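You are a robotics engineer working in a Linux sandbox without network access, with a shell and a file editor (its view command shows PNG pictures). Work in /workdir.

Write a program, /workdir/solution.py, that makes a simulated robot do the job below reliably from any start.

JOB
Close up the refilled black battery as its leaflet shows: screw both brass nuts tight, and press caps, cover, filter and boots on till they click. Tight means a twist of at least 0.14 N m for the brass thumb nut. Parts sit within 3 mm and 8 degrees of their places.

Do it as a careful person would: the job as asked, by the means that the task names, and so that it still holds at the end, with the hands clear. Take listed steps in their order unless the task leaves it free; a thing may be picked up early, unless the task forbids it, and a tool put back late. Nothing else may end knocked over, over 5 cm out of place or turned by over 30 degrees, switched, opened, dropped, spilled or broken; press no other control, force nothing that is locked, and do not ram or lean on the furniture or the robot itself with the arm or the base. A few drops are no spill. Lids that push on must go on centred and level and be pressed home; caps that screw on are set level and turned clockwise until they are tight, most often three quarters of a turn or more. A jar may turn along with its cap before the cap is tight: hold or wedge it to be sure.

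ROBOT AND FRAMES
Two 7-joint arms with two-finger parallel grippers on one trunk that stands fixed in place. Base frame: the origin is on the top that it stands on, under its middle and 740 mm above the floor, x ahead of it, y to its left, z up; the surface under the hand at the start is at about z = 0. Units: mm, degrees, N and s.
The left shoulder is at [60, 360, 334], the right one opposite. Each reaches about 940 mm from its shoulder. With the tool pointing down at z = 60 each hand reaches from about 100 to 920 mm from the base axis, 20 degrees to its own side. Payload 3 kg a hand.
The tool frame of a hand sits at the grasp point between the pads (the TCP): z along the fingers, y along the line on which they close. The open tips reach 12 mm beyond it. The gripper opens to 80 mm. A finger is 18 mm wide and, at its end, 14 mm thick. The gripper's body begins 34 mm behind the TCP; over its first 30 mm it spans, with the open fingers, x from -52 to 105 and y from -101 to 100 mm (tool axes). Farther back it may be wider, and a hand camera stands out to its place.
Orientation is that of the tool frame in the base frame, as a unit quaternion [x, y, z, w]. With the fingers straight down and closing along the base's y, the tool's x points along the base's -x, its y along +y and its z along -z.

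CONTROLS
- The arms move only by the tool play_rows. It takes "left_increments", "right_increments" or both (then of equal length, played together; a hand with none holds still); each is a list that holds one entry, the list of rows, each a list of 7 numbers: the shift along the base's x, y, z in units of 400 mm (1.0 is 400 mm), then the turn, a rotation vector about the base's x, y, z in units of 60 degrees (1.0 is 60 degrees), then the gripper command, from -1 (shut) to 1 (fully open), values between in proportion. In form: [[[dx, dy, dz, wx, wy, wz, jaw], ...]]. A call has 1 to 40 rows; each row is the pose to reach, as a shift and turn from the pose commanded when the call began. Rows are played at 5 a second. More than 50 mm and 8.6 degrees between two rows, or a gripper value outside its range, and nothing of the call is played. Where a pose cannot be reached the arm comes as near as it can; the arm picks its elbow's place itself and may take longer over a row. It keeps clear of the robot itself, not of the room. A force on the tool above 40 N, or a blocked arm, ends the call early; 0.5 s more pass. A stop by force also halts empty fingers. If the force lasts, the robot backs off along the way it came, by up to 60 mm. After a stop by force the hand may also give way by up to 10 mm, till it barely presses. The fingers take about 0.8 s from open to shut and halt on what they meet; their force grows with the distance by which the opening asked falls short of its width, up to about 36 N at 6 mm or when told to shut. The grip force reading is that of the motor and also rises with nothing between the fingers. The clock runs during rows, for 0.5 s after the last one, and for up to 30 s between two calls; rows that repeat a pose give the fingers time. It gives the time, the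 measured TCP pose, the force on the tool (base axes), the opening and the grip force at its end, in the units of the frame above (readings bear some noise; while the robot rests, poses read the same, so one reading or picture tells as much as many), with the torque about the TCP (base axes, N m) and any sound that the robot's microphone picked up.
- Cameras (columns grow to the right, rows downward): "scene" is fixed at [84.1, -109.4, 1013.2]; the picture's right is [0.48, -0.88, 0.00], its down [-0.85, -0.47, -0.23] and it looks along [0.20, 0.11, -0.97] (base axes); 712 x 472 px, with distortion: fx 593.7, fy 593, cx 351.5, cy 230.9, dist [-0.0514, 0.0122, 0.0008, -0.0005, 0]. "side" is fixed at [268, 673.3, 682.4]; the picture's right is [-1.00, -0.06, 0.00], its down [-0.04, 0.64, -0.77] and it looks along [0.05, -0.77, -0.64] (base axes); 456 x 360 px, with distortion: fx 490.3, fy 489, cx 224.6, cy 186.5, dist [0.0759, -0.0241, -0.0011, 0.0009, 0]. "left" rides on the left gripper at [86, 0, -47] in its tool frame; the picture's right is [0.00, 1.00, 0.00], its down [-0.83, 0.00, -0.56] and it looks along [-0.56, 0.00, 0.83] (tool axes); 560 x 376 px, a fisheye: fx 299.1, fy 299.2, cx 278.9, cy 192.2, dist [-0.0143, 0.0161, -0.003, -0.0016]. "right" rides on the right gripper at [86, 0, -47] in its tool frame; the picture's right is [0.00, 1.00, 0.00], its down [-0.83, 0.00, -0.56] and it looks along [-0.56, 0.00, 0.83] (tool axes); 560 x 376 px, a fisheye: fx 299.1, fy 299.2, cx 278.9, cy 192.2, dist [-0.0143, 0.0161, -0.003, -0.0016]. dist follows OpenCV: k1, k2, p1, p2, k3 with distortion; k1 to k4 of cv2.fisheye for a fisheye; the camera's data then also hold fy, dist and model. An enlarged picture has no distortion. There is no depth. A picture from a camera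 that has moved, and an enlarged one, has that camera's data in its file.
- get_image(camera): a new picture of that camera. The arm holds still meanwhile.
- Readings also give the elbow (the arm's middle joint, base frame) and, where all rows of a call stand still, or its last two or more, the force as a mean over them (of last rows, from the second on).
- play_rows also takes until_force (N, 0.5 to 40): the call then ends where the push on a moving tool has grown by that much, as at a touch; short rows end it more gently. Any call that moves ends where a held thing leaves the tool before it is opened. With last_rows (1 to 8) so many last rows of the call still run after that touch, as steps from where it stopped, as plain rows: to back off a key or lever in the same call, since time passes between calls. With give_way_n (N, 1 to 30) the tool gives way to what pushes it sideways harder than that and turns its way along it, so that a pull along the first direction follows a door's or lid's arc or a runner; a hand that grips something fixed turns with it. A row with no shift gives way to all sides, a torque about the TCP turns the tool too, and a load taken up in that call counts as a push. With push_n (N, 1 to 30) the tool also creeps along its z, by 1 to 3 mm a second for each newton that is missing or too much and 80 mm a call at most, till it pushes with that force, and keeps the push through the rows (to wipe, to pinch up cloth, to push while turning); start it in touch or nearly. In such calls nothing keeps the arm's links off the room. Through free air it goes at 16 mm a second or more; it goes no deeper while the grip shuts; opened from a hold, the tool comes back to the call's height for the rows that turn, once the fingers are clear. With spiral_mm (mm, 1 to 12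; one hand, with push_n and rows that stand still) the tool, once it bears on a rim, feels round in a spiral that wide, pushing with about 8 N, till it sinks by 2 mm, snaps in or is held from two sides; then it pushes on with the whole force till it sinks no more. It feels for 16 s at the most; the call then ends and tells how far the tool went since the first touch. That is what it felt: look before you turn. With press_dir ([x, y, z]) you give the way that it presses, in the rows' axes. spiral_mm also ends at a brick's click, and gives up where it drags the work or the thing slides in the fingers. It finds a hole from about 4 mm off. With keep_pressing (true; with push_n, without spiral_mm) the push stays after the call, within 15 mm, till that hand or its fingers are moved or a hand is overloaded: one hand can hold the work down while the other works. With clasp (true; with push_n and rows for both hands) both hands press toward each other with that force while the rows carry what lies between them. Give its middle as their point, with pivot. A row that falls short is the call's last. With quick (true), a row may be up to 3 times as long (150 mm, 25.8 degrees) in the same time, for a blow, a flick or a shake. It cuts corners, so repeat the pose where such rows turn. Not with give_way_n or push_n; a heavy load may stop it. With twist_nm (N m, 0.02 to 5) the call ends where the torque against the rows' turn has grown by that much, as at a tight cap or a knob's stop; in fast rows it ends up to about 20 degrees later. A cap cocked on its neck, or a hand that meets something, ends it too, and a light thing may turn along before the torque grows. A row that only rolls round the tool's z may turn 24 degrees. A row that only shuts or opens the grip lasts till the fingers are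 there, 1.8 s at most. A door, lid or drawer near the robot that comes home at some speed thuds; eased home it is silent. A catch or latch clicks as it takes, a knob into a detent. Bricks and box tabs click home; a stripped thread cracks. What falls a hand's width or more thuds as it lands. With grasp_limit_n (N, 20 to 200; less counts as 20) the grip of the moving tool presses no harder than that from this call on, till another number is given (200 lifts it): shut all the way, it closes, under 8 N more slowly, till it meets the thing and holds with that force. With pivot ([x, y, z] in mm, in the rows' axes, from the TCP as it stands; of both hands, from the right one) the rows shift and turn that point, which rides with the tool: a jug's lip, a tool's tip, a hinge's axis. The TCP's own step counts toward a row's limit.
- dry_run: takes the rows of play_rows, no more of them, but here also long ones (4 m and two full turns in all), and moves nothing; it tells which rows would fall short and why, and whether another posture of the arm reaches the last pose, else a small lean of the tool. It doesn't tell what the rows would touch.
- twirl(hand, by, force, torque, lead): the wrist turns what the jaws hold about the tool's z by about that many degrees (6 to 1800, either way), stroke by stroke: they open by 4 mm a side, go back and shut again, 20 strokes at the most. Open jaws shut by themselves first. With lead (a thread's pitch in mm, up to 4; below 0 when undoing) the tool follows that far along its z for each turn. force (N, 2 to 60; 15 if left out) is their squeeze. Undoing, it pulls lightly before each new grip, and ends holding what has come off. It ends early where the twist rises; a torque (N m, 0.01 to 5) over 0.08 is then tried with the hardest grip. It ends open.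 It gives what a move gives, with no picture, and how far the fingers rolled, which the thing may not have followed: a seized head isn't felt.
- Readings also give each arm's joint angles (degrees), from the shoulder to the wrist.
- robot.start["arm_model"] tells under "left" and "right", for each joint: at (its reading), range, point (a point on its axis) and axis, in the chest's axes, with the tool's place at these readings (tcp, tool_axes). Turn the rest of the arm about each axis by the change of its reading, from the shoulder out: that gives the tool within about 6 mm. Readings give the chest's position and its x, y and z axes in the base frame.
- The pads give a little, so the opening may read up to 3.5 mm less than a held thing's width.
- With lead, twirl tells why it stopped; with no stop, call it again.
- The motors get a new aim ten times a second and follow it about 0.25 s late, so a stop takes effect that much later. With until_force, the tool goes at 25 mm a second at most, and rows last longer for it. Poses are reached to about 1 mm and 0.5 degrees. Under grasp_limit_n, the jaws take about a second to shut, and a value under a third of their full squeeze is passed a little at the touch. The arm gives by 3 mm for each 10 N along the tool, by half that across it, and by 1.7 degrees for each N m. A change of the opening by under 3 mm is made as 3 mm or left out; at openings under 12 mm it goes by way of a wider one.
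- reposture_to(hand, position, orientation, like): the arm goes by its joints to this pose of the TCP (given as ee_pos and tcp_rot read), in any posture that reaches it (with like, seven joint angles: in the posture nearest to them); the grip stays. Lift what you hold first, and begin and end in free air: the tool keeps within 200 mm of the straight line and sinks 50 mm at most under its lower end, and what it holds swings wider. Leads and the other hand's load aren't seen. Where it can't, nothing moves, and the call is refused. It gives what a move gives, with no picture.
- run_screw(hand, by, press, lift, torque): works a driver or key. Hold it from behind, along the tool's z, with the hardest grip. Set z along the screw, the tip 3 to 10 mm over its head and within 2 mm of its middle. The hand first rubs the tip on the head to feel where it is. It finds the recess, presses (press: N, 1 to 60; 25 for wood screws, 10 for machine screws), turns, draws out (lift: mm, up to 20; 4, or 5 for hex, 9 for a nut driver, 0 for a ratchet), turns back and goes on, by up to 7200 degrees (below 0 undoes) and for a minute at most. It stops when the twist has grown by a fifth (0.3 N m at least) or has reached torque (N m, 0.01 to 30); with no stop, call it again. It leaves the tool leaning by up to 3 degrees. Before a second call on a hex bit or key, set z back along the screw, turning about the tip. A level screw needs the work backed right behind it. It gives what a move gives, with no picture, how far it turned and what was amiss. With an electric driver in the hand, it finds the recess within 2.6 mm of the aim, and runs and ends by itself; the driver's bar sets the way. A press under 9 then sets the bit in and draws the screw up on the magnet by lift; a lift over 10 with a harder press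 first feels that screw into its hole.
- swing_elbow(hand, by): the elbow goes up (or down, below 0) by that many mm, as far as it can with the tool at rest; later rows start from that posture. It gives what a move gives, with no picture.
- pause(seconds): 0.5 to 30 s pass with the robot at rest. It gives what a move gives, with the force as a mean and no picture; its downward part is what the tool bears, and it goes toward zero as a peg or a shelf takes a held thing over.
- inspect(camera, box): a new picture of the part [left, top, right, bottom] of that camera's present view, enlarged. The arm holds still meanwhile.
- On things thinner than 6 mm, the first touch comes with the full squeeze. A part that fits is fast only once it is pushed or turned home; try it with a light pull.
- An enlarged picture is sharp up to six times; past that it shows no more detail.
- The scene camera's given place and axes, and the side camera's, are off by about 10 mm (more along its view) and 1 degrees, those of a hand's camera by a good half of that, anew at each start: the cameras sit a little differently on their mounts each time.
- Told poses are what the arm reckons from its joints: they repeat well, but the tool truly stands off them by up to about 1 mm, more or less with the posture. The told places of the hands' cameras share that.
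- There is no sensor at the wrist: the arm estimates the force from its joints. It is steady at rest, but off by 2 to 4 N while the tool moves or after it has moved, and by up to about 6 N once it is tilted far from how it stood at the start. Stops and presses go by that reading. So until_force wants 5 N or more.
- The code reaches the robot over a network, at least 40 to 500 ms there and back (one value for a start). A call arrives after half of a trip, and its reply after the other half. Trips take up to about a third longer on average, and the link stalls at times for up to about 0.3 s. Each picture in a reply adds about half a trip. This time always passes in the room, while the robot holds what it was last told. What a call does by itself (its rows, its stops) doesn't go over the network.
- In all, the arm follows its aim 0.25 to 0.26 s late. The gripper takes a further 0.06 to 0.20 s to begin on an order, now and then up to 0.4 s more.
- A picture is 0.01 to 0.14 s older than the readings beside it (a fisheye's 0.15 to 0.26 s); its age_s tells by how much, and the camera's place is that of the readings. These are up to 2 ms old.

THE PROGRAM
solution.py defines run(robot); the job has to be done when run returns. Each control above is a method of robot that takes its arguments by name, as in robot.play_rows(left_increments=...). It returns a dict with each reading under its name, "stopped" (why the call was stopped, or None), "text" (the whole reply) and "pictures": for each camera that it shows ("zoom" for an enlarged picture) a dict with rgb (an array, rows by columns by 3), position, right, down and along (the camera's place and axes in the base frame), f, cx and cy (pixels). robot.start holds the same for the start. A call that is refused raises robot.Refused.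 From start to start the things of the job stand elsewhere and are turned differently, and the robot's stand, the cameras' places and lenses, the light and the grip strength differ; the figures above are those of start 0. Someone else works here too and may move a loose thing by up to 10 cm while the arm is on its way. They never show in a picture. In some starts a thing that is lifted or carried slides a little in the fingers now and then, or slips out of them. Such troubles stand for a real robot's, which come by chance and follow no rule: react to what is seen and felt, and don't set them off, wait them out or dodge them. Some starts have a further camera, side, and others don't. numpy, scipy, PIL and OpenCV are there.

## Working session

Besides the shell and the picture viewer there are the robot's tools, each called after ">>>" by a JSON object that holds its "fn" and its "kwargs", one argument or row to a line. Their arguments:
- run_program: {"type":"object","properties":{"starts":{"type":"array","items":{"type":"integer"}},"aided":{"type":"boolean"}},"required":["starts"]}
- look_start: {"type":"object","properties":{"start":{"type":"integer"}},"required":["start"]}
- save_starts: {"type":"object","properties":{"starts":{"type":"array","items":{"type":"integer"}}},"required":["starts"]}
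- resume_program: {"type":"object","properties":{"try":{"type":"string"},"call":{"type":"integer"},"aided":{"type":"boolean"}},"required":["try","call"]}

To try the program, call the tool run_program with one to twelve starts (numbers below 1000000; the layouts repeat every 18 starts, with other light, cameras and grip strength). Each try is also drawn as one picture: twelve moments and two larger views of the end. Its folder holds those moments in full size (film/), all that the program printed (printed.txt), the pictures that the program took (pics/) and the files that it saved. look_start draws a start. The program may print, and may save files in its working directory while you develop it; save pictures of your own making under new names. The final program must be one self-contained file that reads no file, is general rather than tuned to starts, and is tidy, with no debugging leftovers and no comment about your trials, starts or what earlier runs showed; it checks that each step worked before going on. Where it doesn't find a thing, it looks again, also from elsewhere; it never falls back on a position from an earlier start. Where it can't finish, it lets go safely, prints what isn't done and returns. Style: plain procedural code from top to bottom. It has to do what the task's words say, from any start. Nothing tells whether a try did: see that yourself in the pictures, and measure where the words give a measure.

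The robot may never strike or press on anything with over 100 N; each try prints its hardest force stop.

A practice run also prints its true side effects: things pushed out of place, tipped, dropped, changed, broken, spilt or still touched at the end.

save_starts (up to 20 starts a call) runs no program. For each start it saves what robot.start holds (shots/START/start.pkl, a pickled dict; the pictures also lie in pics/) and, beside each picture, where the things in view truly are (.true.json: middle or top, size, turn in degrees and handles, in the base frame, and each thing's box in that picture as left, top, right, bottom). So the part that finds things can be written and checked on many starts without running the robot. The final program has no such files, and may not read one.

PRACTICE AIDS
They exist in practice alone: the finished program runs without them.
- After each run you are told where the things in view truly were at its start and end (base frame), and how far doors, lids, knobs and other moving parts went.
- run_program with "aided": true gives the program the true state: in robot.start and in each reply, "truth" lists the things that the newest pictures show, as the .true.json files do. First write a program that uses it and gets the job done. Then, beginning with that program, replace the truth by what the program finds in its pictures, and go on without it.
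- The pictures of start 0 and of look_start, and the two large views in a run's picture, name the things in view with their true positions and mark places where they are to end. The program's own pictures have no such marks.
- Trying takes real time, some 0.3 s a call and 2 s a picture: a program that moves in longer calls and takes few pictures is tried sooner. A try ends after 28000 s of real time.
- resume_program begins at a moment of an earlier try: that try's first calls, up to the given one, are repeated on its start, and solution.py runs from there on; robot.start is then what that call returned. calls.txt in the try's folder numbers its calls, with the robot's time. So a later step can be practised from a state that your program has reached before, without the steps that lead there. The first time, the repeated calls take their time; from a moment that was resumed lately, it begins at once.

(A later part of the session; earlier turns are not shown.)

>>> {"fn": "run_program", "kwargs": {
  "starts": [195,196,197,198,199,200,201,202,203,204,205,206]
}}

```text
start 195: the program ran to its end; ended at 2569 s after 1201 calls; force stops 0; side effects: none; picture: runs/058_start195/film.png
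truly, at the start (base frame, mm): refilled battery middle [136.0, 115.0, 58.0], turned 16.0 degrees; terminal spacer middle [421.0, -192.0, 5.0], turned -91.0 degrees; terminal spacer middle [238.0, -321.0, 5.0], turned -45.0 degrees; rubber valve cap middle [474.0, -46.0, 6.0], turned 66.0 degrees; rubber valve cap middle [245.0, -265.0, 6.0], turned -5.0 degrees; rubber valve cap middle [465.0, -162.0, 6.0], turned -15.0 degrees; rubber valve cap middle [379.0, -232.0, 6.0], turned -168.0 degrees; rubber valve cap middle [273.0, 85.0, 6.0], turned 23.0 degrees; rubber valve cap middle [180.0, 6.0, 6.0], turned -149.0 degrees; long valve cover middle [374.0, 131.0, 7.0], turned -64.0 degrees; white vent filter middle [255.0, -127.0, 9.0], turned 49.0 degrees; brass thumb nut middle [88.0, -97.0, 6.0], turned -127.0 degrees; brass thumb nut middle [310.0, -332.0, 6.0], turned 37.0 degrees; red terminal boot middle [355.0, -53.0, 15.0], turned 12.0 degrees; black terminal boot middle [425.0, -233.0, 15.0], turned -139.0 degrees; leaflet middle [623.0, -54.0, 133.0], turned -87.0 degrees
truly, at the end (base frame, mm): refilled battery middle [135.0, 115.0, 58.0], turned 17.0 degrees; terminal spacer middle [69.0, 125.0, 98.0], turned -25.0 degrees; terminal spacer middle [185.0, 161.0, 98.0], turned -74.0 degrees; rubber valve cap middle [152.0, 100.0, 86.0], turned 30.0 degrees; rubber valve cap middle [175.0, 107.0, 86.0], turned -72.0 degrees; rubber valve cap middle [107.0, 86.0, 86.0], turned 156.0 degrees; rubber valve cap middle [197.0, 114.0, 86.0], turned 96.0 degrees; rubber valve cap middle [130.0, 93.0, 86.0], turned 99.0 degrees; rubber valve cap middle [85.0, 79.0, 86.0], turned -60.0 degrees; long valve cover middle [141.0, 96.0, 87.0], turned 17.0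 degrees; white vent filter middle [126.0, 144.0, 95.0], turned 69.0 degrees; brass thumb nut middle [68.0, 125.0, 108.0], turned 22.0 degrees; brass thumb nut middle [185.0, 161.0, 108.0], turned -11.0 degrees; red terminal boot middle [68.0, 125.0, 105.0], turned 79.0 degrees; black terminal boot middle [185.0, 161.0, 105.0], turned -149.0 degrees
cap: the cap slipped out of the fingers
cap: the cap slipped out of the fingers
cap: the fingers did not close on the cap
cap: the cap is no longer where it was seen
cap: the cap slipped out of the fingers
The battery is closed up.

start 196: the program ran to its end; ended at 1459 s after 842 calls; force stops 1, the hardest at 40 N; side effects: none; picture: runs/058_start196/film.png
truly, at the start (base frame, mm): refilled battery middle [292.0, -64.0, 58.0], turned 90.0 degrees; terminal spacer middle [431.0, -211.0, 5.0], turned -168.0 degrees; terminal spacer middle [201.0, -139.0, 5.0], turned -178.0 degrees; rubber valve cap middle [91.0, 160.0, 6.0], turned -95.0 degrees; rubber valve cap middle [237.0, 158.0, 6.0], turned 160.0 degrees; rubber valve cap middle [178.0, 141.0, 6.0], turned 96.0 degrees; rubber valve cap middle [135.0, -106.0, 6.0], turned -124.0 degrees; rubber valve cap middle [179.0, -97.0, 6.0], turned -140.0 degrees; rubber valve cap middle [386.0, 85.0, 6.0], turned 159.0 degrees; long valve cover middle [441.0, 39.0, 7.0], turned 85.0 degrees; white vent filter middle [282.0, -276.0, 9.0], turned 63.0 degrees; brass thumb nut middle [80.0, -242.0, 6.0], turned -173.0 degrees; brass thumb nut middle [309.0, 42.0, 6.0], turned -103.0 degrees; red terminal boot middle [367.0, -183.0, 15.0], turned 121.0 degrees; black terminal boot middle [207.0, -200.0, 15.0], turned -40.0 degrees; leaflet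 middle [604.0, -95.0, 133.0], turned -89.0 degrees
truly, at the end (base frame, mm): refilled battery middle [291.0, -64.0, 58.0], turned 90.0 degrees; terminal spacer middle [261.0, -126.0, 98.0], turned 92.0 degrees; terminal spacer middle [262.0, -4.0, 98.0], turned 151.0 degrees; long valve cover middle [310.0, -64.0, 87.0], turned 90.0 degrees; white vent filter middle [260.0, -64.0, 95.0], turned -8.0 degrees; brass thumb nut middle [261.0, -3.0, 108.0], turned 70.0 degrees; brass thumb nut middle [261.0, -125.0, 108.0], turned -139.0 degrees; red terminal boot middle [261.0, -125.0, 105.0], turned -171.0 degrees; black terminal boot middle [261.0, -3.0, 105.0], turned -61.0 degrees
cover: stopped in row 14 (left hand): the force on the tool passed its limit at 40 N (the readings are from after the stop); the commanded pose is now the measured one
nut: the arm fell short of its aim
The battery is closed up.

start 197: the program ran to its end; ended at 1297 s after 754 calls; force stops 0; side effects: none; picture: runs/058_start197/film.png
truly, at the start (base frame, mm): refilled battery middle [274.0, -56.0, 58.0], turned 98.0 degrees; terminal spacer middle [390.0, -122.0, 5.0], turned -24.0 degrees; terminal spacer middle [432.0, -242.0, 5.0], turned 137.0 degrees; rubber valve cap middle [168.0, 148.0, 6.0], turned 142.0 degrees; rubber valve cap middle [216.0, 96.0, 6.0], turned 134.0 degrees; rubber valve cap middle [267.0, 238.0, 6.0], turned 150.0 degrees; rubber valve cap middle [215.0, 225.0, 6.0], turned 6.0 degrees; rubber valve cap middle [148.0, 4.0, 6.0], turned 18.0 degrees; rubber valve cap middle [194.0, -144.0, 6.0], turned 137.0 degrees; long valve cover middle [370.0, 184.0, 7.0], turned -79.0 degrees; white vent filter middle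 [316.0, -250.0, 9.0], turned 79.0 degrees; brass thumb nut middle [366.0, -84.0, 6.0], turned -3.0 degrees; brass thumb nut middle [394.0, -238.0, 6.0], turned -174.0 degrees; red terminal boot middle [323.0, -202.0, 15.0], turned -145.0 degrees; black terminal boot middle [94.0, -46.0, 15.0], turned -138.0 degrees; steel knurled nut middle [287.0, 468.0, 138.0], turned -78.0 degrees
truly, at the end (base frame, mm): refilled battery middle [273.0, -55.0, 58.0], turned 98.0 degrees; terminal spacer middle [252.0, -120.0, 98.0], turned 80.0 degrees; terminal spacer middle [235.0, 0.0, 98.0], turned 71.0 degrees; rubber valve cap middle [290.0, -41.0, 86.0], turned 111.0 degrees; rubber valve cap middle [296.0, -88.0, 86.0], turned 152.0 degrees; rubber valve cap middle [293.0, -64.0, 86.0], turned 165.0 degrees; rubber valve cap middle [286.0, -18.0, 86.0], turned -10.0 degrees; rubber valve cap middle [300.0, -111.0, 86.0], turned -16.0 degrees; rubber valve cap middle [283.0, 5.0, 86.0], turned 66.0 degrees; long valve cover middle [291.0, -53.0, 87.0], turned -82.0 degrees; white vent filter middle [242.0, -60.0, 95.0], turned 4.0 degrees; brass thumb nut middle [234.0, 1.0, 108.0], turned -112.0 degrees; brass thumb nut middle [252.0, -120.0, 108.0], turned -175.0 degrees; red terminal boot middle [252.0, -120.0, 105.0], turned -144.0 degrees; black terminal boot middle [234.0, 1.0, 105.0], turned 163.0 degrees
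The battery is closed up.

start 198: the program ran to its end; ended at 1395 s after 834 calls; force stops 0; side effects: none; picture: runs/058_start198/film.png
truly, at the start (base frame, mm): refilled battery middle [305.0, 13.0, 58.0], turned 96.0 degrees; terminal spacer middle [248.0, -257.0, 5.0], turned -154.0 degrees; terminal spacer middle [325.0, -209.0, 5.0], turned -71.0 degrees; rubber valve cap middle [385.0, 208.0, 6.0], turned 132.0 degrees; rubber valve cap middle [204.0, 106.0, 6.0], turned -94.0 degrees; rubber valve cap middle [209.0, 1.0, 6.0], turned 18.0 degrees; rubber valve cap middle [216.0, 46.0, 6.0], turned 117.0 degrees; rubber valve cap middle [171.0, 117.0, 6.0], turned -31.0 degrees; rubber valve cap middle [159.0, 184.0, 6.0], turned -177.0 degrees; long valve cover middle [413.0, 69.0, 7.0], turned -100.0 degrees; white vent filter middle [110.0, 26.0, 9.0], turned -26.0 degrees; brass thumb nut middle [284.0, 141.0, 6.0], turned 70.0 degrees; brass thumb nut middle [359.0, -166.0, 6.0], turned -42.0 degrees; red terminal boot middle [171.0, 50.0, 15.0], turned 145.0 degrees; black terminal boot middle [349.0, -257.0, 15.0], turned -1.0 degrees; leaflet middle [589.0, -37.0, 133.0], turned -87.0 degrees
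truly, at the end (base frame, mm): refilled battery middle [304.0, 14.0, 58.0], turned 97.0 degrees; terminal spacer middle [268.0, 70.0, 98.0], turned 114.0 degrees; terminal spacer middle [282.0, -51.0, 98.0], turned -83.0 degrees; rubber valve cap middle [327.0, -19.0, 86.0], turned 119.0 degrees; rubber valve cap middle [322.0, 27.0, 86.0], turned 173.0 degrees; rubber valve cap middle [319.0, 51.0, 86.0], turned -15.0 degrees; rubber valve cap middle [317.0, 74.0, 86.0], turned 82.0 degrees; rubber valve cap middle [325.0, 4.0, 86.0], turned -54.0 degrees; rubber valve cap middle [330.0, -43.0, 86.0], turned 152.0 degrees; long valve cover middle [323.0, 16.0, 87.0], turned -83.0 degrees; white vent filter middle [274.0, 10.0, 95.0], turned -53.0 degrees; brass thumb nut middle [268.0, 71.0, 108.0], turned -49.0 degrees; brass thumb nut middle [282.0, -50.0, 108.0], turned -50.0 degrees; red terminal boot middle [282.0, -50.0, 105.0], turned 80.0 degrees; black terminal boot middle [268.0, 71.0, 105.0], turned -2.0 degrees
The battery is closed up.

start 199: the program ran to its end; ended at 1374 s after 807 calls; force stops 0; side effects: none; picture: runs/058_start199/film.png
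truly, at the start (base frame, mm): refilled battery middle [228.0, -80.0, 58.0], turned -85.0 degrees; terminal spacer middle [120.0, -168.0, 5.0], turned -69.0 degrees; terminal spacer middle [91.0, 0.0, 5.0], turned 20.0 degrees; rubber valve cap middle [198.0, 122.0, 6.0], turned -62.0 degrees; rubber valve cap middle [440.0, 117.0, 6.0], turned -37.0 degrees; rubber valve cap middle [307.0, -129.0, 6.0], turned 129.0 degrees; rubber valve cap middle [142.0, 131.0, 6.0], turned 157.0 degrees; rubber valve cap middle [309.0, -69.0, 6.0], turned 167.0 degrees; rubber valve cap middle [60.0, -56.0, 6.0], turned 155.0 degrees; long valve cover middle [319.0, 234.0, 7.0], turned -80.0 degrees; white vent filter middle [259.0, 57.0, 9.0], turned 147.0 degrees; brass thumb nut middle [141.0, -66.0, 6.0], turned 107.0 degrees; brass thumb nut middle [297.0, -205.0, 6.0], turned -123.0 degrees; red terminal boot middle [21.0, -100.0, 15.0], turned 156.0 degrees; black terminal boot middle [334.0, -292.0, 15.0], turned 146.0 degrees; leaflet middle [555.0, -145.0, 133.0], turned -87.0 degrees
truly, at the end (base frame, mm): refilled battery middle [230.0, -80.0, 58.0], turned -86.0 degrees; terminal spacer middle [264.0, -138.0, 98.0], turned -38.0 degrees; terminal spacer middle [256.0, -17.0, 98.0], turned 15.0 degrees; rubber valve cap middle [208.0, -46.0, 86.0], turned -90.0 degrees; rubber valve cap middle [210.0, -70.0, 86.0], turned -36.0 degrees; rubber valve cap middle [215.0, -140.0, 86.0], turned 90.0 degrees; rubber valve cap middle [206.0, -23.0, 86.0], turned 125.0 degrees; rubber valve cap middle [212.0, -93.0, 86.0], turned 172.0 degrees; rubber valve cap middle [213.0, -117.0, 86.0], turned -102.0 degrees; long valve cover middle [211.0, -81.0, 87.0], turned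 -85.0 degrees; white vent filter middle [261.0, -78.0, 95.0], turned 146.0 degrees; brass thumb nut middle [264.0, -139.0, 108.0], turned 114.0 degrees; brass thumb nut middle [255.0, -17.0, 108.0], turned -159.0 degrees; red terminal boot middle [255.0, -17.0, 105.0], turned 101.0 degrees; black terminal boot middle [264.0, -139.0, 105.0], turned -100.0 degrees
cap: the arm fell short of its aim
The battery is closed up.

start 200: the program ran to its end; ended at 1453 s after 863 calls; force stops 1, the hardest at 40 N; side effects: none; picture: runs/058_start200/film.png
truly, at the start (base frame, mm): refilled battery middle [152.0, -78.0, 58.0], turned 154.0 degrees; terminal spacer middle [186.0, 66.0, 5.0], turned 163.0 degrees; terminal spacer middle [340.0, -122.0, 5.0], turned -28.0 degrees; rubber valve cap middle [245.0, 35.0, 6.0], turned 8.0 degrees; rubber valve cap middle [226.0, -178.0, 6.0], turned -71.0 degrees; rubber valve cap middle [369.0, -70.0, 6.0], turned 38.0 degrees; rubber valve cap middle [-3.0, -198.0, 6.0], turned 154.0 degrees; rubber valve cap middle [382.0, 16.0, 6.0], turned -52.0 degrees; rubber valve cap middle [355.0, -238.0, 6.0], turned -14.0 degrees; long valve cover middle [331.0, 77.0, 7.0], turned -90.0 degrees; white vent filter middle [186.0, -298.0, 9.0], turned -85.0 degrees; brass thumb nut middle [290.0, -259.0, 6.0], turned 98.0 degrees; brass thumb nut middle [158.0, -250.0, 6.0], turned -143.0 degrees; red terminal boot middle [243.0, -244.0, 15.0], turned 106.0 degrees; black terminal boot middle [375.0, -293.0, 15.0], turned 41.0 degrees; leaflet middle [553.0, -54.0, 133.0], turned -86.0 degrees
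truly, at the end (base frame, mm): refilled battery middle [153.0, -77.0, 58.0], turned 154.0 degrees; terminal spacer middle [85.0, -77.0, 98.0], turned 171.0 degrees; terminal spacer middle [194.0, -132.0, 98.0], turned -23.0 degrees; rubber valve cap middle [193.0, -76.0, 86.0], turned 89.0 degrees; rubber valve cap middle [130.0, -45.0, 86.0], turned -158.0 degrees; rubber valve cap middle [172.0, -66.0, 86.0], turned -31.0 degrees; rubber valve cap middle [109.0, -34.0, 86.0], turned 172.0 degrees; rubber valve cap middle [151.0, -55.0, 86.0], turned -73.0 degrees; rubber valve cap middle [214.0, -87.0, 86.0], turned 67.0 degrees; long valve cover middle [161.0, -60.0, 87.0], turned -27.0 degrees; white vent filter middle [139.0, -105.0, 95.0], turned -81.0 degrees; brass thumb nut middle [194.0, -131.0, 108.0], turned -161.0 degrees; brass thumb nut middle [85.0, -77.0, 108.0], turned -143.0 degrees; red terminal boot middle [194.0, -131.0, 105.0], turned 160.0 degrees; black terminal boot middle [85.0, -77.0, 105.0], turned -18.0 degrees
cap: the cap is no longer where it was seen
cap: the cap slipped out of the fingers
filter: the arm fell short of its aim
spacer: the spacer slipped out of the fingers
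spacer: the arm fell short of its aim
spacer: the arm fell short of its aim
spacer: the arm fell short of its aim
The battery is closed up.

start 201: the program ran to its end; ended at 1313 s after 698 calls; force stops 0; side effects: none; picture: runs/058_start201/film.png
truly, at the start (base frame, mm): refilled battery middle [214.0, -45.0, 58.0], turned 114.0 degrees; terminal spacer middle [114.0, -65.0, 5.0], turned -130.0 degrees; terminal spacer middle [94.0, -113.0, 5.0], turned -61.0 degrees; rubber valve cap middle [383.0, 111.0, 6.0], turned 177.0 degrees; rubber valve cap middle [410.0, -43.0, 6.0], turned 86.0 degrees; rubber valve cap middle [154.0, 152.0, 6.0], turned -132.0 degrees; rubber valve cap middle [60.0, -214.0, 6.0], turned 94.0 degrees; rubber valve cap middle [276.0, -201.0, 6.0], turned -174.0 degrees; rubber valve cap middle [384.0, -78.0, 6.0], turned -115.0 degrees; long valve cover middle [237.0, 161.0, 7.0], turned -96.0 degrees; white vent filter middle [364.0, -173.0, 9.0], turned 60.0 degrees; brass thumb nut middle [333.0, -303.0, 6.0], turned 86.0 degrees; brass thumb nut middle [330.0, -111.0, 6.0], turned -168.0 degrees; red terminal boot middle [320.0, -46.0, 15.0], turned 117.0 degrees; black terminal boot middle [114.0, -205.0, 15.0], turned 52.0 degrees; leaflet middle [544.0, -167.0, 133.0], turned -91.0 degrees
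truly, at the end (base frame, mm): refilled battery middle [214.0, -46.0, 58.0], turned 115.0 degrees; terminal spacer middle [161.0, -3.0, 98.0], turned -2.0 degrees; terminal spacer middle [212.0, -114.0, 98.0], turned -146.0 degrees; rubber valve cap middle [256.0, -91.0, 86.0], turned -165.0 degrees; rubber valve cap middle [236.0, -48.0, 86.0], turned 38.0 degrees; rubber valve cap middle [216.0, -6.0, 86.0], turned -144.0 degrees; rubber valve cap middle [207.0, 16.0, 86.0], turned 149.0 degrees; rubber valve cap middle [246.0, -70.0, 86.0], turned -27.0 degrees; rubber valve cap middle [226.0, -27.0, 86.0], turned -152.0 degrees; long valve cover middle [231.0, -38.0, 87.0], turned -66.0 degrees; white vent filter middle [186.0, -58.0, 95.0], turned -42.0 degrees; brass thumb nut middle [161.0, -3.0, 108.0], turned -3.0 degrees; brass thumb nut middle [212.0, -113.0, 108.0], turned -43.0 degrees; red terminal boot middle [212.0, -113.0, 105.0], turned 109.0 degrees; black terminal boot middle [161.0, -3.0, 105.0], turned -39.0 degrees
The battery is closed up.

start 202: the program ran to its end; ended at 1111 s after 653 calls; force stops 0; side effects: none; picture: runs/058_start202/film.png
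truly, at the start (base frame, mm): refilled battery middle [261.0, -30.0, 58.0], turned -101.0 degrees; terminal spacer middle [358.0, 87.0, 5.0], turned 176.0 degrees; terminal spacer middle [149.0, 8.0, 5.0], turned 50.0 degrees; rubber valve cap middle [398.0, 0.0, 6.0], turned 83.0 degrees; rubber valve cap middle [352.0, 181.0, 6.0], turned -33.0 degrees; rubber valve cap middle [398.0, 55.0, 6.0], turned 76.0 degrees; rubber valve cap middle [254.0, 138.0, 6.0], turned 163.0 degrees; rubber valve cap middle [210.0, 184.0, 6.0], turned -179.0 degrees; rubber valve cap middle [241.0, 261.0, 6.0], turned 127.0 degrees; long valve cover middle [126.0, 198.0, 7.0], turned 89.0 degrees; white vent filter middle [432.0, 18.0, 9.0], turned 64.0 degrees; brass thumb nut middle [348.0, -47.0, 6.0], turned -102.0 degrees; brass thumb nut middle [352.0, -185.0, 6.0], turned 35.0 degrees; red terminal boot middle [130.0, -148.0, 15.0], turned 163.0 degrees; black terminal boot middle [403.0, -64.0, 15.0], turned 16.0 degrees; leaflet middle [582.0, 510.0, 133.0], turned -90.0 degrees
truly, at the end (base frame, mm): refilled battery middle [261.0, -30.0, 58.0], turned -100.0 degrees; terminal spacer middle [302.0, 25.0, 98.0], turned 57.0 degrees; terminal spacer middle [279.0, -95.0, 98.0], turned 16.0 degrees; rubber valve cap middle [232.0, -84.0, 86.0], turned 121.0 degrees; rubber valve cap middle [249.0, 8.0, 86.0], turned -62.0 degrees; rubber valve cap middle [245.0, -15.0, 86.0], turned 5.0 degrees; rubber valve cap middle [240.0, -38.0, 86.0], turned 8.0 degrees; rubber valve cap middle [253.0, 32.0, 86.0], turned 140.0 degrees; rubber valve cap middle [236.0, -61.0, 86.0], turned 98.0 degrees; long valve cover middle [243.0, -26.0, 87.0], turned 79.0 degrees; white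 vent filter middle [292.0, -35.0, 95.0], turned 68.0 degrees; brass thumb nut middle [280.0, -95.0, 108.0], turned -62.0 degrees; brass thumb nut middle [302.0, 25.0, 108.0], turned 29.0 degrees; red terminal boot middle [302.0, 25.0, 105.0], turned 180.0 degrees; black terminal boot middle [280.0, -95.0, 105.0], turned 13.0 degrees
cover: the cover sits askew in the fingers
The battery is closed up.

start 203: the program ran to its end; ended at 1824 s after 938 calls; force stops 0; side effects: none; picture: runs/058_start203/film.png
truly, at the start (base frame, mm): refilled battery middle [344.0, -103.0, 58.0], turned -1.0 degrees; terminal spacer middle [321.0, -319.0, 5.0], turned 10.0 degrees; terminal spacer middle [236.0, -38.0, 5.0], turned -133.0 degrees; rubber valve cap middle [289.0, 164.0, 6.0], turned -91.0 degrees; rubber valve cap middle [100.0, -98.0, 6.0], turned 177.0 degrees; rubber valve cap middle [311.0, 115.0, 6.0], turned -110.0 degrees; rubber valve cap middle [280.0, -217.0, 6.0], turned -90.0 degrees; rubber valve cap middle [114.0, -9.0, 6.0], turned 120.0 degrees; rubber valve cap middle [121.0, -56.0, 6.0], turned -161.0 degrees; long valve cover middle [401.0, 71.0, 7.0], turned -107.0 degrees; white vent filter middle [295.0, -254.0, 9.0], turned -36.0 degrees; brass thumb nut middle [245.0, -312.0, 6.0], turned 5.0 degrees; brass thumb nut middle [420.0, -312.0, 6.0], turned -57.0 degrees; red terminal boot middle [53.0, -148.0, 15.0], turned -148.0 degrees; black terminal boot middle [373.0, -207.0, 15.0], turned 43.0 degrees; plate pack middle [371.0, -416.0, 60.0], turned -90.0 degrees
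truly, at the end (base frame, mm): refilled battery middle [343.0, -102.0, 58.0], turned -1.0 degrees; terminal spacer middle [283.0, -71.0, 98.0], turned -73.0 degrees; terminal spacer middle [404.0, -73.0, 98.0], turned -40.0 degrees; rubber valve cap middle [331.0, -121.0, 86.0], turned -49.0 degrees; rubber valve cap middle [402.0, -122.0, 86.0], turned 129.0 degrees; rubber valve cap middle [284.0, -120.0, 86.0], turned -39.0 degrees; rubber valve cap middle [378.0, -121.0, 86.0], turned 81.0 degrees; rubber valve cap middle [308.0, -121.0, 86.0], turned 155.0 degrees; rubber valve cap middle [355.0, -121.0, 86.0], turned -164.0 degrees; long valve cover middle [343.0, -121.0, 87.0], turned 179.0 degrees; white vent filter middle [344.0, -71.0, 95.0], turned -9.0 degrees; brass thumb nut middle [405.0, -73.0, 108.0], turned 100.0 degrees; brass thumb nut middle [283.0, -71.0, 108.0], turned -112.0 degrees; red terminal boot middle [283.0, -71.0, 105.0], turned 157.0 degrees; black terminal boot middle [405.0, -73.0, 105.0], turned -68.0 degrees
cap: the cap slipped out of the fingers
cap: the cap slipped out of the fingers
cap: the cap is no longer where it was seen
cap: the cap rests otherwise than it seemed from afar
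cap: the cap slipped out of the fingers
spacer: the spacer slipped out of the fingers
The battery is closed up.

start 204: the program ran to its end; ended at 1114 s after 622 calls; force stops 0; side effects: none; picture: runs/058_start204/film.png
truly, at the start (base frame, mm): refilled battery middle [323.0, 9.0, 58.0], turned 94.0 degrees; terminal spacer middle [220.0, 103.0, 5.0], turned -75.0 degrees; terminal spacer middle [414.0, 48.0, 5.0], turned -156.0 degrees; rubber valve cap middle [185.0, -53.0, 6.0], turned -152.0 degrees; rubber valve cap middle [258.0, 188.0, 6.0], turned -165.0 degrees; rubber valve cap middle [414.0, -19.0, 6.0], turned -170.0 degrees; rubber valve cap middle [349.0, -125.0, 6.0], turned 113.0 degrees; rubber valve cap middle [260.0, 229.0, 6.0], turned -25.0 degrees; rubber valve cap middle [226.0, 184.0, 6.0], turned 84.0 degrees; long valve cover middle [405.0, 200.0, 7.0], turned -98.0 degrees; white vent filter middle [146.0, -130.0, 9.0], turned -132.0 degrees; brass thumb nut middle [462.0, 87.0, 6.0], turned -145.0 degrees; brass thumb nut middle [235.0, -168.0, 6.0], turned 104.0 degrees; red terminal boot middle [171.0, -4.0, 15.0], turned 0.0 degrees; black terminal boot middle [226.0, -28.0, 15.0], turned 165.0 degrees; plate pack middle [371.0, -316.0, 60.0], turned -90.0 degrees
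truly, at the end (base frame, mm): refilled battery middle [320.0, 11.0, 58.0], turned 92.0 degrees; terminal spacer middle [291.0, -51.0, 98.0], turned -120.0 degrees; terminal spacer middle [287.0, 71.0, 98.0], turned -164.0 degrees; rubber valve cap middle [337.0, 47.0, 86.0], turned -120.0 degrees; rubber valve cap middle [339.0, 0.0, 86.0], turned 154.0 degrees; rubber valve cap middle [337.0, 70.0, 86.0], turned -123.0 degrees; rubber valve cap middle [338.0, 23.0, 86.0], turned 119.0 degrees; rubber valve cap middle [340.0, -47.0, 86.0], turned -43.0 degrees; rubber valve cap middle [340.0, -24.0, 86.0], turned 18.0 degrees; long valve cover middle [339.0, 12.0, 87.0], turned -88.0 degrees; white vent filter middle [289.0, 10.0, 95.0], turned -174.0 degrees; brass thumb nut middle [288.0, 71.0, 108.0], turned 132.0 degrees; brass thumb nut middle [292.0, -51.0, 108.0], turned 78.0 degrees; red terminal boot middle [292.0, -51.0, 105.0], turned 14.0 degrees; black terminal boot middle [288.0, 71.0, 105.0], turned 167.0 degrees
The battery is closed up.

start 205: the program ran to its end; ended at 1135 s after 698 calls; force stops 0; side effects: none; picture: runs/058_start205/film.png
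truly, at the start (base frame, mm): refilled battery middle [170.0, 28.0, 58.0], turned -24.0 degrees; terminal spacer middle [133.0, 134.0, 5.0], turned -17.0 degrees; terminal spacer middle [264.0, -196.0, 5.0], turned -15.0 degrees; rubber valve cap middle [397.0, -68.0, 6.0], turned -90.0 degrees; rubber valve cap middle [220.0, 271.0, 6.0], turned -47.0 degrees; rubber valve cap middle [62.0, 175.0, 6.0], turned -20.0 degrees; rubber valve cap middle [304.0, 201.0, 6.0], turned 53.0 degrees; rubber valve cap middle [327.0, 28.0, 6.0], turned 138.0 degrees; rubber valve cap middle [331.0, -23.0, 6.0], turned 64.0 degrees; long valve cover middle [407.0, 229.0, 7.0], turned -110.0 degrees; white vent filter middle [186.0, -112.0, 9.0], turned -123.0 degrees; brass thumb nut middle [470.0, -202.0, 6.0], turned -23.0 degrees; brass thumb nut middle [328.0, 159.0, 6.0], turned 34.0 degrees; red terminal boot middle [343.0, -129.0, 15.0], turned -88.0 degrees; black terminal boot middle [289.0, -141.0, 15.0], turned 150.0 degrees; leaflet middle [582.0, 510.0, 133.0], turned -90.0 degrees
truly, at the end (base frame, mm): refilled battery middle [171.0, 30.0, 58.0], turned -24.0 degrees; terminal spacer middle [238.0, 33.0, 98.0], turned -144.0 degrees; terminal spacer middle [127.0, 83.0, 98.0], turned 146.0 degrees; rubber valve cap middle [109.0, 37.0, 86.0], turned -10.0 degrees; rubber valve cap middle [216.0, -11.0, 86.0], turned -11.0 degrees; rubber valve cap middle [195.0, -2.0, 86.0], turned 47.0 degrees; rubber valve cap middle [131.0, 27.0, 86.0], turned 91.0 degrees; rubber valve cap middle [173.0, 8.0, 86.0], turned 150.0 degrees; rubber valve cap middle [152.0, 18.0, 86.0], turned 90.0 degrees; long valve cover middle [163.0, 13.0, 87.0], turned -24.0 degrees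; white vent filter middle [183.0, 58.0, 95.0], turned -125.0 degrees; brass thumb nut middle [238.0, 32.0, 108.0], turned 3.0 degrees; brass thumb nut middle [127.0, 82.0, 108.0], turned 39.0 degrees; red terminal boot middle [127.0, 82.0, 105.0], turned -44.0 degrees; black terminal boot middle [238.0, 32.0, 105.0], turned -56.0 degrees
The battery is closed up.

start 206: the program ran to its end; ended at 1919 s after 980 calls; force stops 0; side effects: none; picture: runs/058_start206/film.png
truly, at the start (base frame, mm): refilled battery middle [56.0, 160.0, 58.0], turned -121.0 degrees; terminal spacer middle [288.0, 265.0, 5.0], turned 55.0 degrees; terminal spacer middle [342.0, 361.0, 5.0], turned -16.0 degrees; rubber valve cap middle [336.0, 104.0, 6.0], turned -174.0 degrees; rubber valve cap middle [165.0, 442.0, 6.0], turned 67.0 degrees; rubber valve cap middle [73.0, 517.0, 6.0], turned 160.0 degrees; rubber valve cap middle [284.0, 332.0, 6.0], turned -35.0 degrees; rubber valve cap middle [214.0, 104.0, 6.0], turned -48.0 degrees; rubber valve cap middle [221.0, 342.0, 6.0], turned 88.0 degrees; long valve cover middle [253.0, 472.0, 7.0], turned 90.0 degrees; white vent filter middle [224.0, 300.0, 9.0], turned 163.0 degrees; brass thumb nut middle [340.0, 402.0, 6.0], turned 33.0 degrees; brass thumb nut middle [325.0, 8.0, 6.0], turned -133.0 degrees; red terminal boot middle [382.0, 122.0, 15.0], turned 83.0 degrees; black terminal boot middle [117.0, 24.0, 15.0], turned 57.0 degrees; steel knurled nut middle [237.0, 718.0, 138.0], turned -78.0 degrees
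truly, at the end (base frame, mm): refilled battery middle [57.0, 159.0, 58.0], turned -121.0 degrees; terminal spacer middle [114.0, 196.0, 98.0], turned 20.0 degrees; terminal spacer middle [52.0, 91.0, 98.0], turned 159.0 degrees; rubber valve cap middle [59.0, 199.0, 86.0], turned -160.0 degrees; rubber valve cap middle [11.0, 118.0, 86.0], turned 95.0 degrees; rubber valve cap middle [23.0, 138.0, 86.0], turned -140.0 degrees; rubber valve cap middle [71.0, 219.0, 86.0], turned -95.0 degrees; rubber valve cap middle [47.0, 178.0, 86.0], turned 138.0 degrees; rubber valve cap middle [35.0, 158.0, 86.0], turned 27.0 degrees; long valve cover middle [41.0, 168.0, 87.0], turned 59.0 degrees; white vent filter middle [84.0, 143.0, 95.0], turned -172.0 degrees; brass thumb nut middle [52.0, 91.0, 108.0], turned 126.0 degrees; brass thumb nut middle [114.0, 196.0, 108.0], turned -158.0 degrees; red terminal boot middle [114.0, 196.0, 105.0], turned 148.0 degrees; black terminal boot middle [52.0, 91.0, 105.0], turned 138.0 degrees
cap: the cap is no longer where it was seen
The battery is closed up.
```

```bash
cd /workdir && cat build.sh && ls src && wc -l src/*.py && sh build.sh final && wc -l solution.py && awk 'length>120' solution.py | head && python3 -m pyflakes solution.py; grep -n -i -E "open\(|pickle|dev|debug|trace|truth" solution.py | head -20
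```

```text
#!/bin/sh
# sh build.sh -> solution.py with dev hooks; sh build.sh final -> clean
cd /workdir; if [ "$1" = final ]; then cat src/*.py > solution.py; else cat src/*.py $1 dev/hooks.py > solution.py; fi; python3 -m py_compile solution.py
00_head.py
10_camera.py
15_fingers.py
20_battery.py
25_parts.py
30_room.py
40_move.py
50_look.py
60_pick.py
70_fit.py
80_run.py
   46 src/00_head.py
  163 src/10_camera.py
   30 src/15_fingers.py
   82 src/20_battery.py
  220 src/25_parts.py
  217 src/30_room.py
  322 src/40_move.py
  192 src/50_look.py
  374 src/60_pick.py
  249 src/70_fit.py
  117 src/80_run.py
 2012 total
2012 solution.py
python3.13: No module named pyflakes
```

```bash
cd /workdir && cat src/00*.py src/10*.py src/15*.py
```

```text
"""Close up the refilled battery in the leaflet's order: caps, cover, filter, spacers, nuts, boots.

Units are mm, degrees and N. The battery's own frame has x along its length (the red terminal
at -x), y toward the terminal row and z up from the bench.
"""
import itertools

import cv2
import numpy as np
from scipy import ndimage
from scipy.optimize import least_squares
from scipy.spatial.transform import Rotation

HANDS = {"left": 1, "right": -1}
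UP = np.array([0.0, 0.0, 1.0])

# Round parts: radius and height.
ROUND = {"cap": (7.0, 11.0), "filter": (8.0, 18.0), "spacer": (7.0, 9.0), "nut": (9.0, 11.0),
         "black boot": (13.0, 29.0), "red boot": (13.0, 29.0)}
BEVEL = {"cap": 1.0, "filter": 0.8, "spacer": 0.0, "nut": 0.4, "black boot": 1.5, "red boot": 1.5}
BORE = {"spacer": 3.8, "nut": 3.1}
MOUTH = {"cap": 5.4, "black boot": 10.1, "red boot": 10.1}  # radius of the opening in the foot
STEM = {"filter": (5.0, 8.0), "nut": (6.0, 3.0)}  # radius and height of a narrower foot
COVER = (73.5, 22.0, 15.0)  # half length, half width, height

# The battery, in its own frame.
CASE = (75.0, 43.5, 80.0)  # half length, half width, height
NECKS = [((i - 2.5) * 23.5, -18.8) for i in range(6)]
STUDS = [(-61.0, 30.25), (61.0, 30.25)]
VENT = (0.0, 31.3)
RIBS = 84.0  # the level of the ribs beside the necks

# The leaflet's steps: the part, its place, the level of its foot when home, and the level at which it enters.
STEPS = ([("cap", neck, 80.0, 87.0) for neck in NECKS]
         + [("cover", (0.0, -18.8), 80.0, 83.0), ("filter", VENT, 86.0, 94.0)]
         + [("spacer", stud, 93.5, 115.0) for stud in STUDS]
         + [("nut", stud, 102.5, 115.0) for stud in STUDS]
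         + [("black boot", STUDS[1], 90.0, 113.5), ("red boot", STUDS[0], 90.0, 113.5)])

TIP = 11.8  # from the TCP to the finger tips
CAMERA = np.array([85.9, 0.0, -46.9])  # its usual seat in the tool frame
CAMERA_LEAN = 34.25  # of its view toward the fingers


class Setback(Exception):
    """A step did not work out."""


# ---------------------------------------------------------------- geometry and cameras

def turn(axis, degrees):
    return Rotation.from_euler(axis, degrees, degrees=True).as_matrix()


def turn_by(vector):
    return Rotation.from_rotvec(vector, degrees=True).as_matrix()


def unit(v):
    return v / (np.linalg.norm(v, axis=-1, keepdims=True) + 1e-12)


def wrap(angle, period=360.0):
    return (angle + period / 2) % period - period / 2


def apart(a, b):
    return float(np.hypot(a[0] - b[0], a[1] - b[1]))


def lattice(*axes):
    return np.stack(np.meshgrid(*axes, indexing="ij"), -1).reshape(-1, len(axes)).astype(float)


def mounted(picture, mount):
    """The picture with its camera's true place, given the mount's error in camera axes."""
    told = np.stack([picture["right"], picture["down"], picture["along"]], 1)
    return {**picture, "eye": picture["position"] + told @ mount[:3], "axes": told @ turn_by(mount[3:])}


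def fisheye_gain(view, angle):
    return np.polyval([*view["dist"][::-1], 1.0], angle ** 2)


def project(view, points):
    x, y, z = np.moveaxis((np.asarray(points, float) - view["eye"]) @ view["axes"], -1, 0)
    if view.get("model") == "fisheye":
        radius = np.hypot(x, y) + 1e-9
        angle = np.minimum(np.arctan2(radius, z), 1.4)
        scale = angle * fisheye_gain(view, angle) / radius
    else:
        scale = 1 / np.maximum(z, 1.0)
    return np.stack([view["cx"] + view["f"] * scale * x,
                     view["cy"] + view.get("fy", view["f"]) * scale * y], -1)


def on_level(view, pixels, z):
    """Where the rays of an enlarged picture's pixels meet the level z."""
    flat = (np.asarray(pixels, float) - [view["cx"], view["cy"]]) / view["f"]
    rays = np.concatenate([flat, np.ones_like(flat[..., :1])], -1) @ view["axes"].T
    return view["eye"] + rays * (z - view["eye"][2]) / np.minimum(rays[..., 2:], -1e-3)


def inside(view, pixels, border=3):
    height, width = view["rgb"].shape[:2]
    return np.all((pixels >= border) & (pixels <= [width - 1 - border, height - 1 - border]), -1)


def sample(image, pixels):
    """The nearest pixels' values."""
    columns = np.clip(np.rint(pixels[..., 0]), 0, image.shape[1] - 1).astype(int)
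    rows = np.clip(np.rint(pixels[..., 1]), 0, image.shape[0] - 1).astype(int)
    return image[rows, columns]


# ---------------------------------------------------------------- fitting edge models to pictures
# An edge model is an array of rows: a point and the edge's direction there.

def line_edges(start, end, count):
    start, end = np.array(start, float), np.array(end, float)
    points = start + (end - start) * np.linspace(0.12, 0.88, count)[:, None]
    return np.hstack([points, np.tile(unit(end - start), (count, 1))])


def box_edges(x0, x1, y0, y1, z, count):
    corners = [(x0, y0, z), (x1, y0, z), (x1, y1, z), (x0, y1, z)]
    return np.vstack([line_edges(corners[i - 1], corners[i], count) for i in range(4)])


def ring_edges(x, y, z, radius, count):
    angle = np.arange(count) * 2 * np.pi / count
    cos, sin = np.cos(angle), np.sin(angle)
    return np.stack([x + radius * cos, y + radius * sin, z + 0 * cos, -sin, cos, 0 * cos], 1)


def placed(edges, position, rotation):
    return np.hstack([edges[:, :3] @ rotation.T + position, edges[:, 3:] @ rotation.T])


def edge_pixels(view, edges):
    pixels = project(view, edges[:, :3])
    along = unit(project(view, edges[:, :3] + 0.1 * edges[:, 3:]) - pixels)
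    return pixels, along[:, ::-1] * [1, -1]


def seek_edges(view, edges, reach):
    """For each model point: the picture's edge within reach pixels, its normal and its weight."""
    pixels, normals = edge_pixels(view, edges)
    steps = np.arange(-reach - 3, reach + 3.01, 0.25)
    probes = (pixels[:, None] + steps[:, None] * normals[:, None]).astype(np.float32)
    image, along = view["rgb"].astype(np.float32), (normals[:, None, ::-1] * [1, -1]).astype(np.float32)
    colours = np.mean([cv2.remap(image, probes + aside * along, None, cv2.INTER_LINEAR, borderMode=cv2.BORDER_REPLICATE)
                       for aside in (-1.5, -0.5, 0.5, 1.5)], 0)
    slope = 4 * np.linalg.norm(ndimage.gaussian_filter1d(colours, 3, axis=1, order=1), axis=2)
    peaks = (slope >= np.roll(slope, 1, 1)) & (slope > np.roll(slope, -1, 1)) & (np.abs(steps) <= reach)
    best = np.argmax(slope * peaks * np.exp(-(steps / reach) ** 2), 1)
    strength = (slope * peaks * np.clip(130 / (colours.mean(2) + 20), 1, 2.5))[np.arange(len(best)), best]
    weight = np.clip((strength - 4) / 16, 0, 1) * inside(view, pixels, 5)
    return pixels + steps[best, None] * normals, normals, weight


def fit_edges(model, guess, spread, reaches):
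    """Fit the parameters of model(parameters) -> [(view, edges), ...] with a shrinking search reach.

    Gives the parameters and the share of the points in view that lie on an edge of the picture.
    """
    guess = values = np.array(guess, float)
    for reach in reaches:
        found = [seek_edges(view, edges, reach) for view, edges in model(values)]

        def misses(trial):
            return np.concatenate([np.sum((project(view, edges[:, :3]) - at) * normals, 1)
                                   for (view, edges), (at, normals, _) in zip(model(trial), found)])

        strength = weight = np.concatenate([item[2] for item in found])
        for _ in range(3):
            values = least_squares(lambda v: np.r_[misses(v) * weight, (v - guess) / spread], values,
                                   method="lm", max_nfev=3 * len(guess) + 3).x
            weight = strength / np.sqrt(1 + (misses(values) / (0.2 * reach)) ** 2)
    shown = sum(inside(view, project(view, edges[:, :3]), 5).sum() for view, edges in model(values))
    hits = (np.abs(misses(values)) < 0.5 * reaches[-1]) & (strength > 0.15)
    return values, hits.sum() / max(shown, 0.5 * len(hits))


def best_shift(view, edges, shifts, blur):
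    """The shift of an edge model, out of the given ones, that lays it best on the picture's edges."""
    image = cv2.GaussianBlur(view["rgb"].astype(np.float32), (0, 0), blur)
    down, right = np.gradient(image, axis=(0, 1))
    tensor = np.stack([(right * right - down * down).sum(2), 2 * (right * down).sum(2)], -1)
    tensor /= np.linalg.norm(tensor, axis=2, keepdims=True) + (14 / blur) ** 2
    across, up = edge_pixels(view, edges)[1].T
    wanted = np.stack([across * across - up * up, 2 * across * up], -1)
    scores = []
    for some in np.array_split(shifts, 1 + len(shifts) // 2000):
        pixels = project(view, edges[:, :3] + some[:, None])
        scores.append(np.mean(np.sum(sample(tensor, pixels) * wanted, -1) * inside(view, pixels), 1))
    scores = np.concatenate(scores)
    return shifts[np.argmax(scores)], scores.max()


def tones(rgb):
    """Log brightness, greenness and warmth."""
    red, green, blue = np.moveaxis(np.log(np.asarray(rgb, np.float32) + 8), -1, 0)
    return (red + green + blue) / 3, green - (red + blue) / 2, red - blue


def is_red(rgb):
    _, green, warm = tones(rgb)
    return (green < -0.13) & (warm > 0.35)


# ---------------------------------------------------------------- a hand camera's mount, from its fingers

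# Edges of one fully open finger in the tool frame.
FINGER_LINES = np.array([
    (8.75, 49.41, 8.49, 8.60, 49.50, -5.51), (6.26, 40.55, 11.42, 6.93, 48.54, 11.10),
    (9.04, 54.00, 8.00, 8.83, 54.26, -5.48), (8.99, 48.04, -5.99, -9.01, 47.92, -6.07),
    (-8.77, 40.01, -5.49, -8.93, 48.00, -5.63), (8.74, 55.61, -5.86, 9.39, 60.41, -14.07),
    (-8.89, 47.91, -6.12, -9.85, 52.87, -14.37), (-8.79, 40.01, -5.49, -8.71, 39.91, 0.01),
    (9.04, 47.85, -6.10, 9.72, 54.51, -17.24)])


def from_tool(view):
    """The same view, with its camera's place given in the tool frame."""
    rotation = np.stack([-np.array(view["down"]), view["right"], view["along"]], 1) @ turn("y", CAMERA_LEAN)
    return {**view, "eye": (view["eye"] - view["position"]) @ rotation + CAMERA, "axes": rotation.T @ view["axes"]}


def fit_mount(whole, close_ups):
    """The mount's error, from the whole picture and one close-up of each open finger."""
    fingers = [np.vstack([line_edges(line[:3] * [1, side, 1], line[3:] * [1, side, 1], 10) for line in FINGER_LINES])
               for side in (-1, 1)]
    both, told = np.vstack(fingers), from_tool(mounted(whole, np.zeros(6)))
    span = np.arange(-20, 20.1, 1.0)
    shift = best_shift(told, both[::3], lattice(span, span, 1.3 * span[::2]) @ told["axes"].T, 1.6)[0]
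    mount = fit_edges(lambda m: [(from_tool(mounted(whole, m)), both)], np.r_[-shift @ told["axes"], 0, 0, 0],
                      np.repeat([5.0, 0.5], 3), (4, 3, 2))[0]
    return fit_edges(lambda m: [(from_tool(mounted(view, m)), edges) for view, edges in zip(close_ups, fingers)],
                     mount, np.repeat([5.0, 1.0], 3), (7, 5, 3, 3))
```

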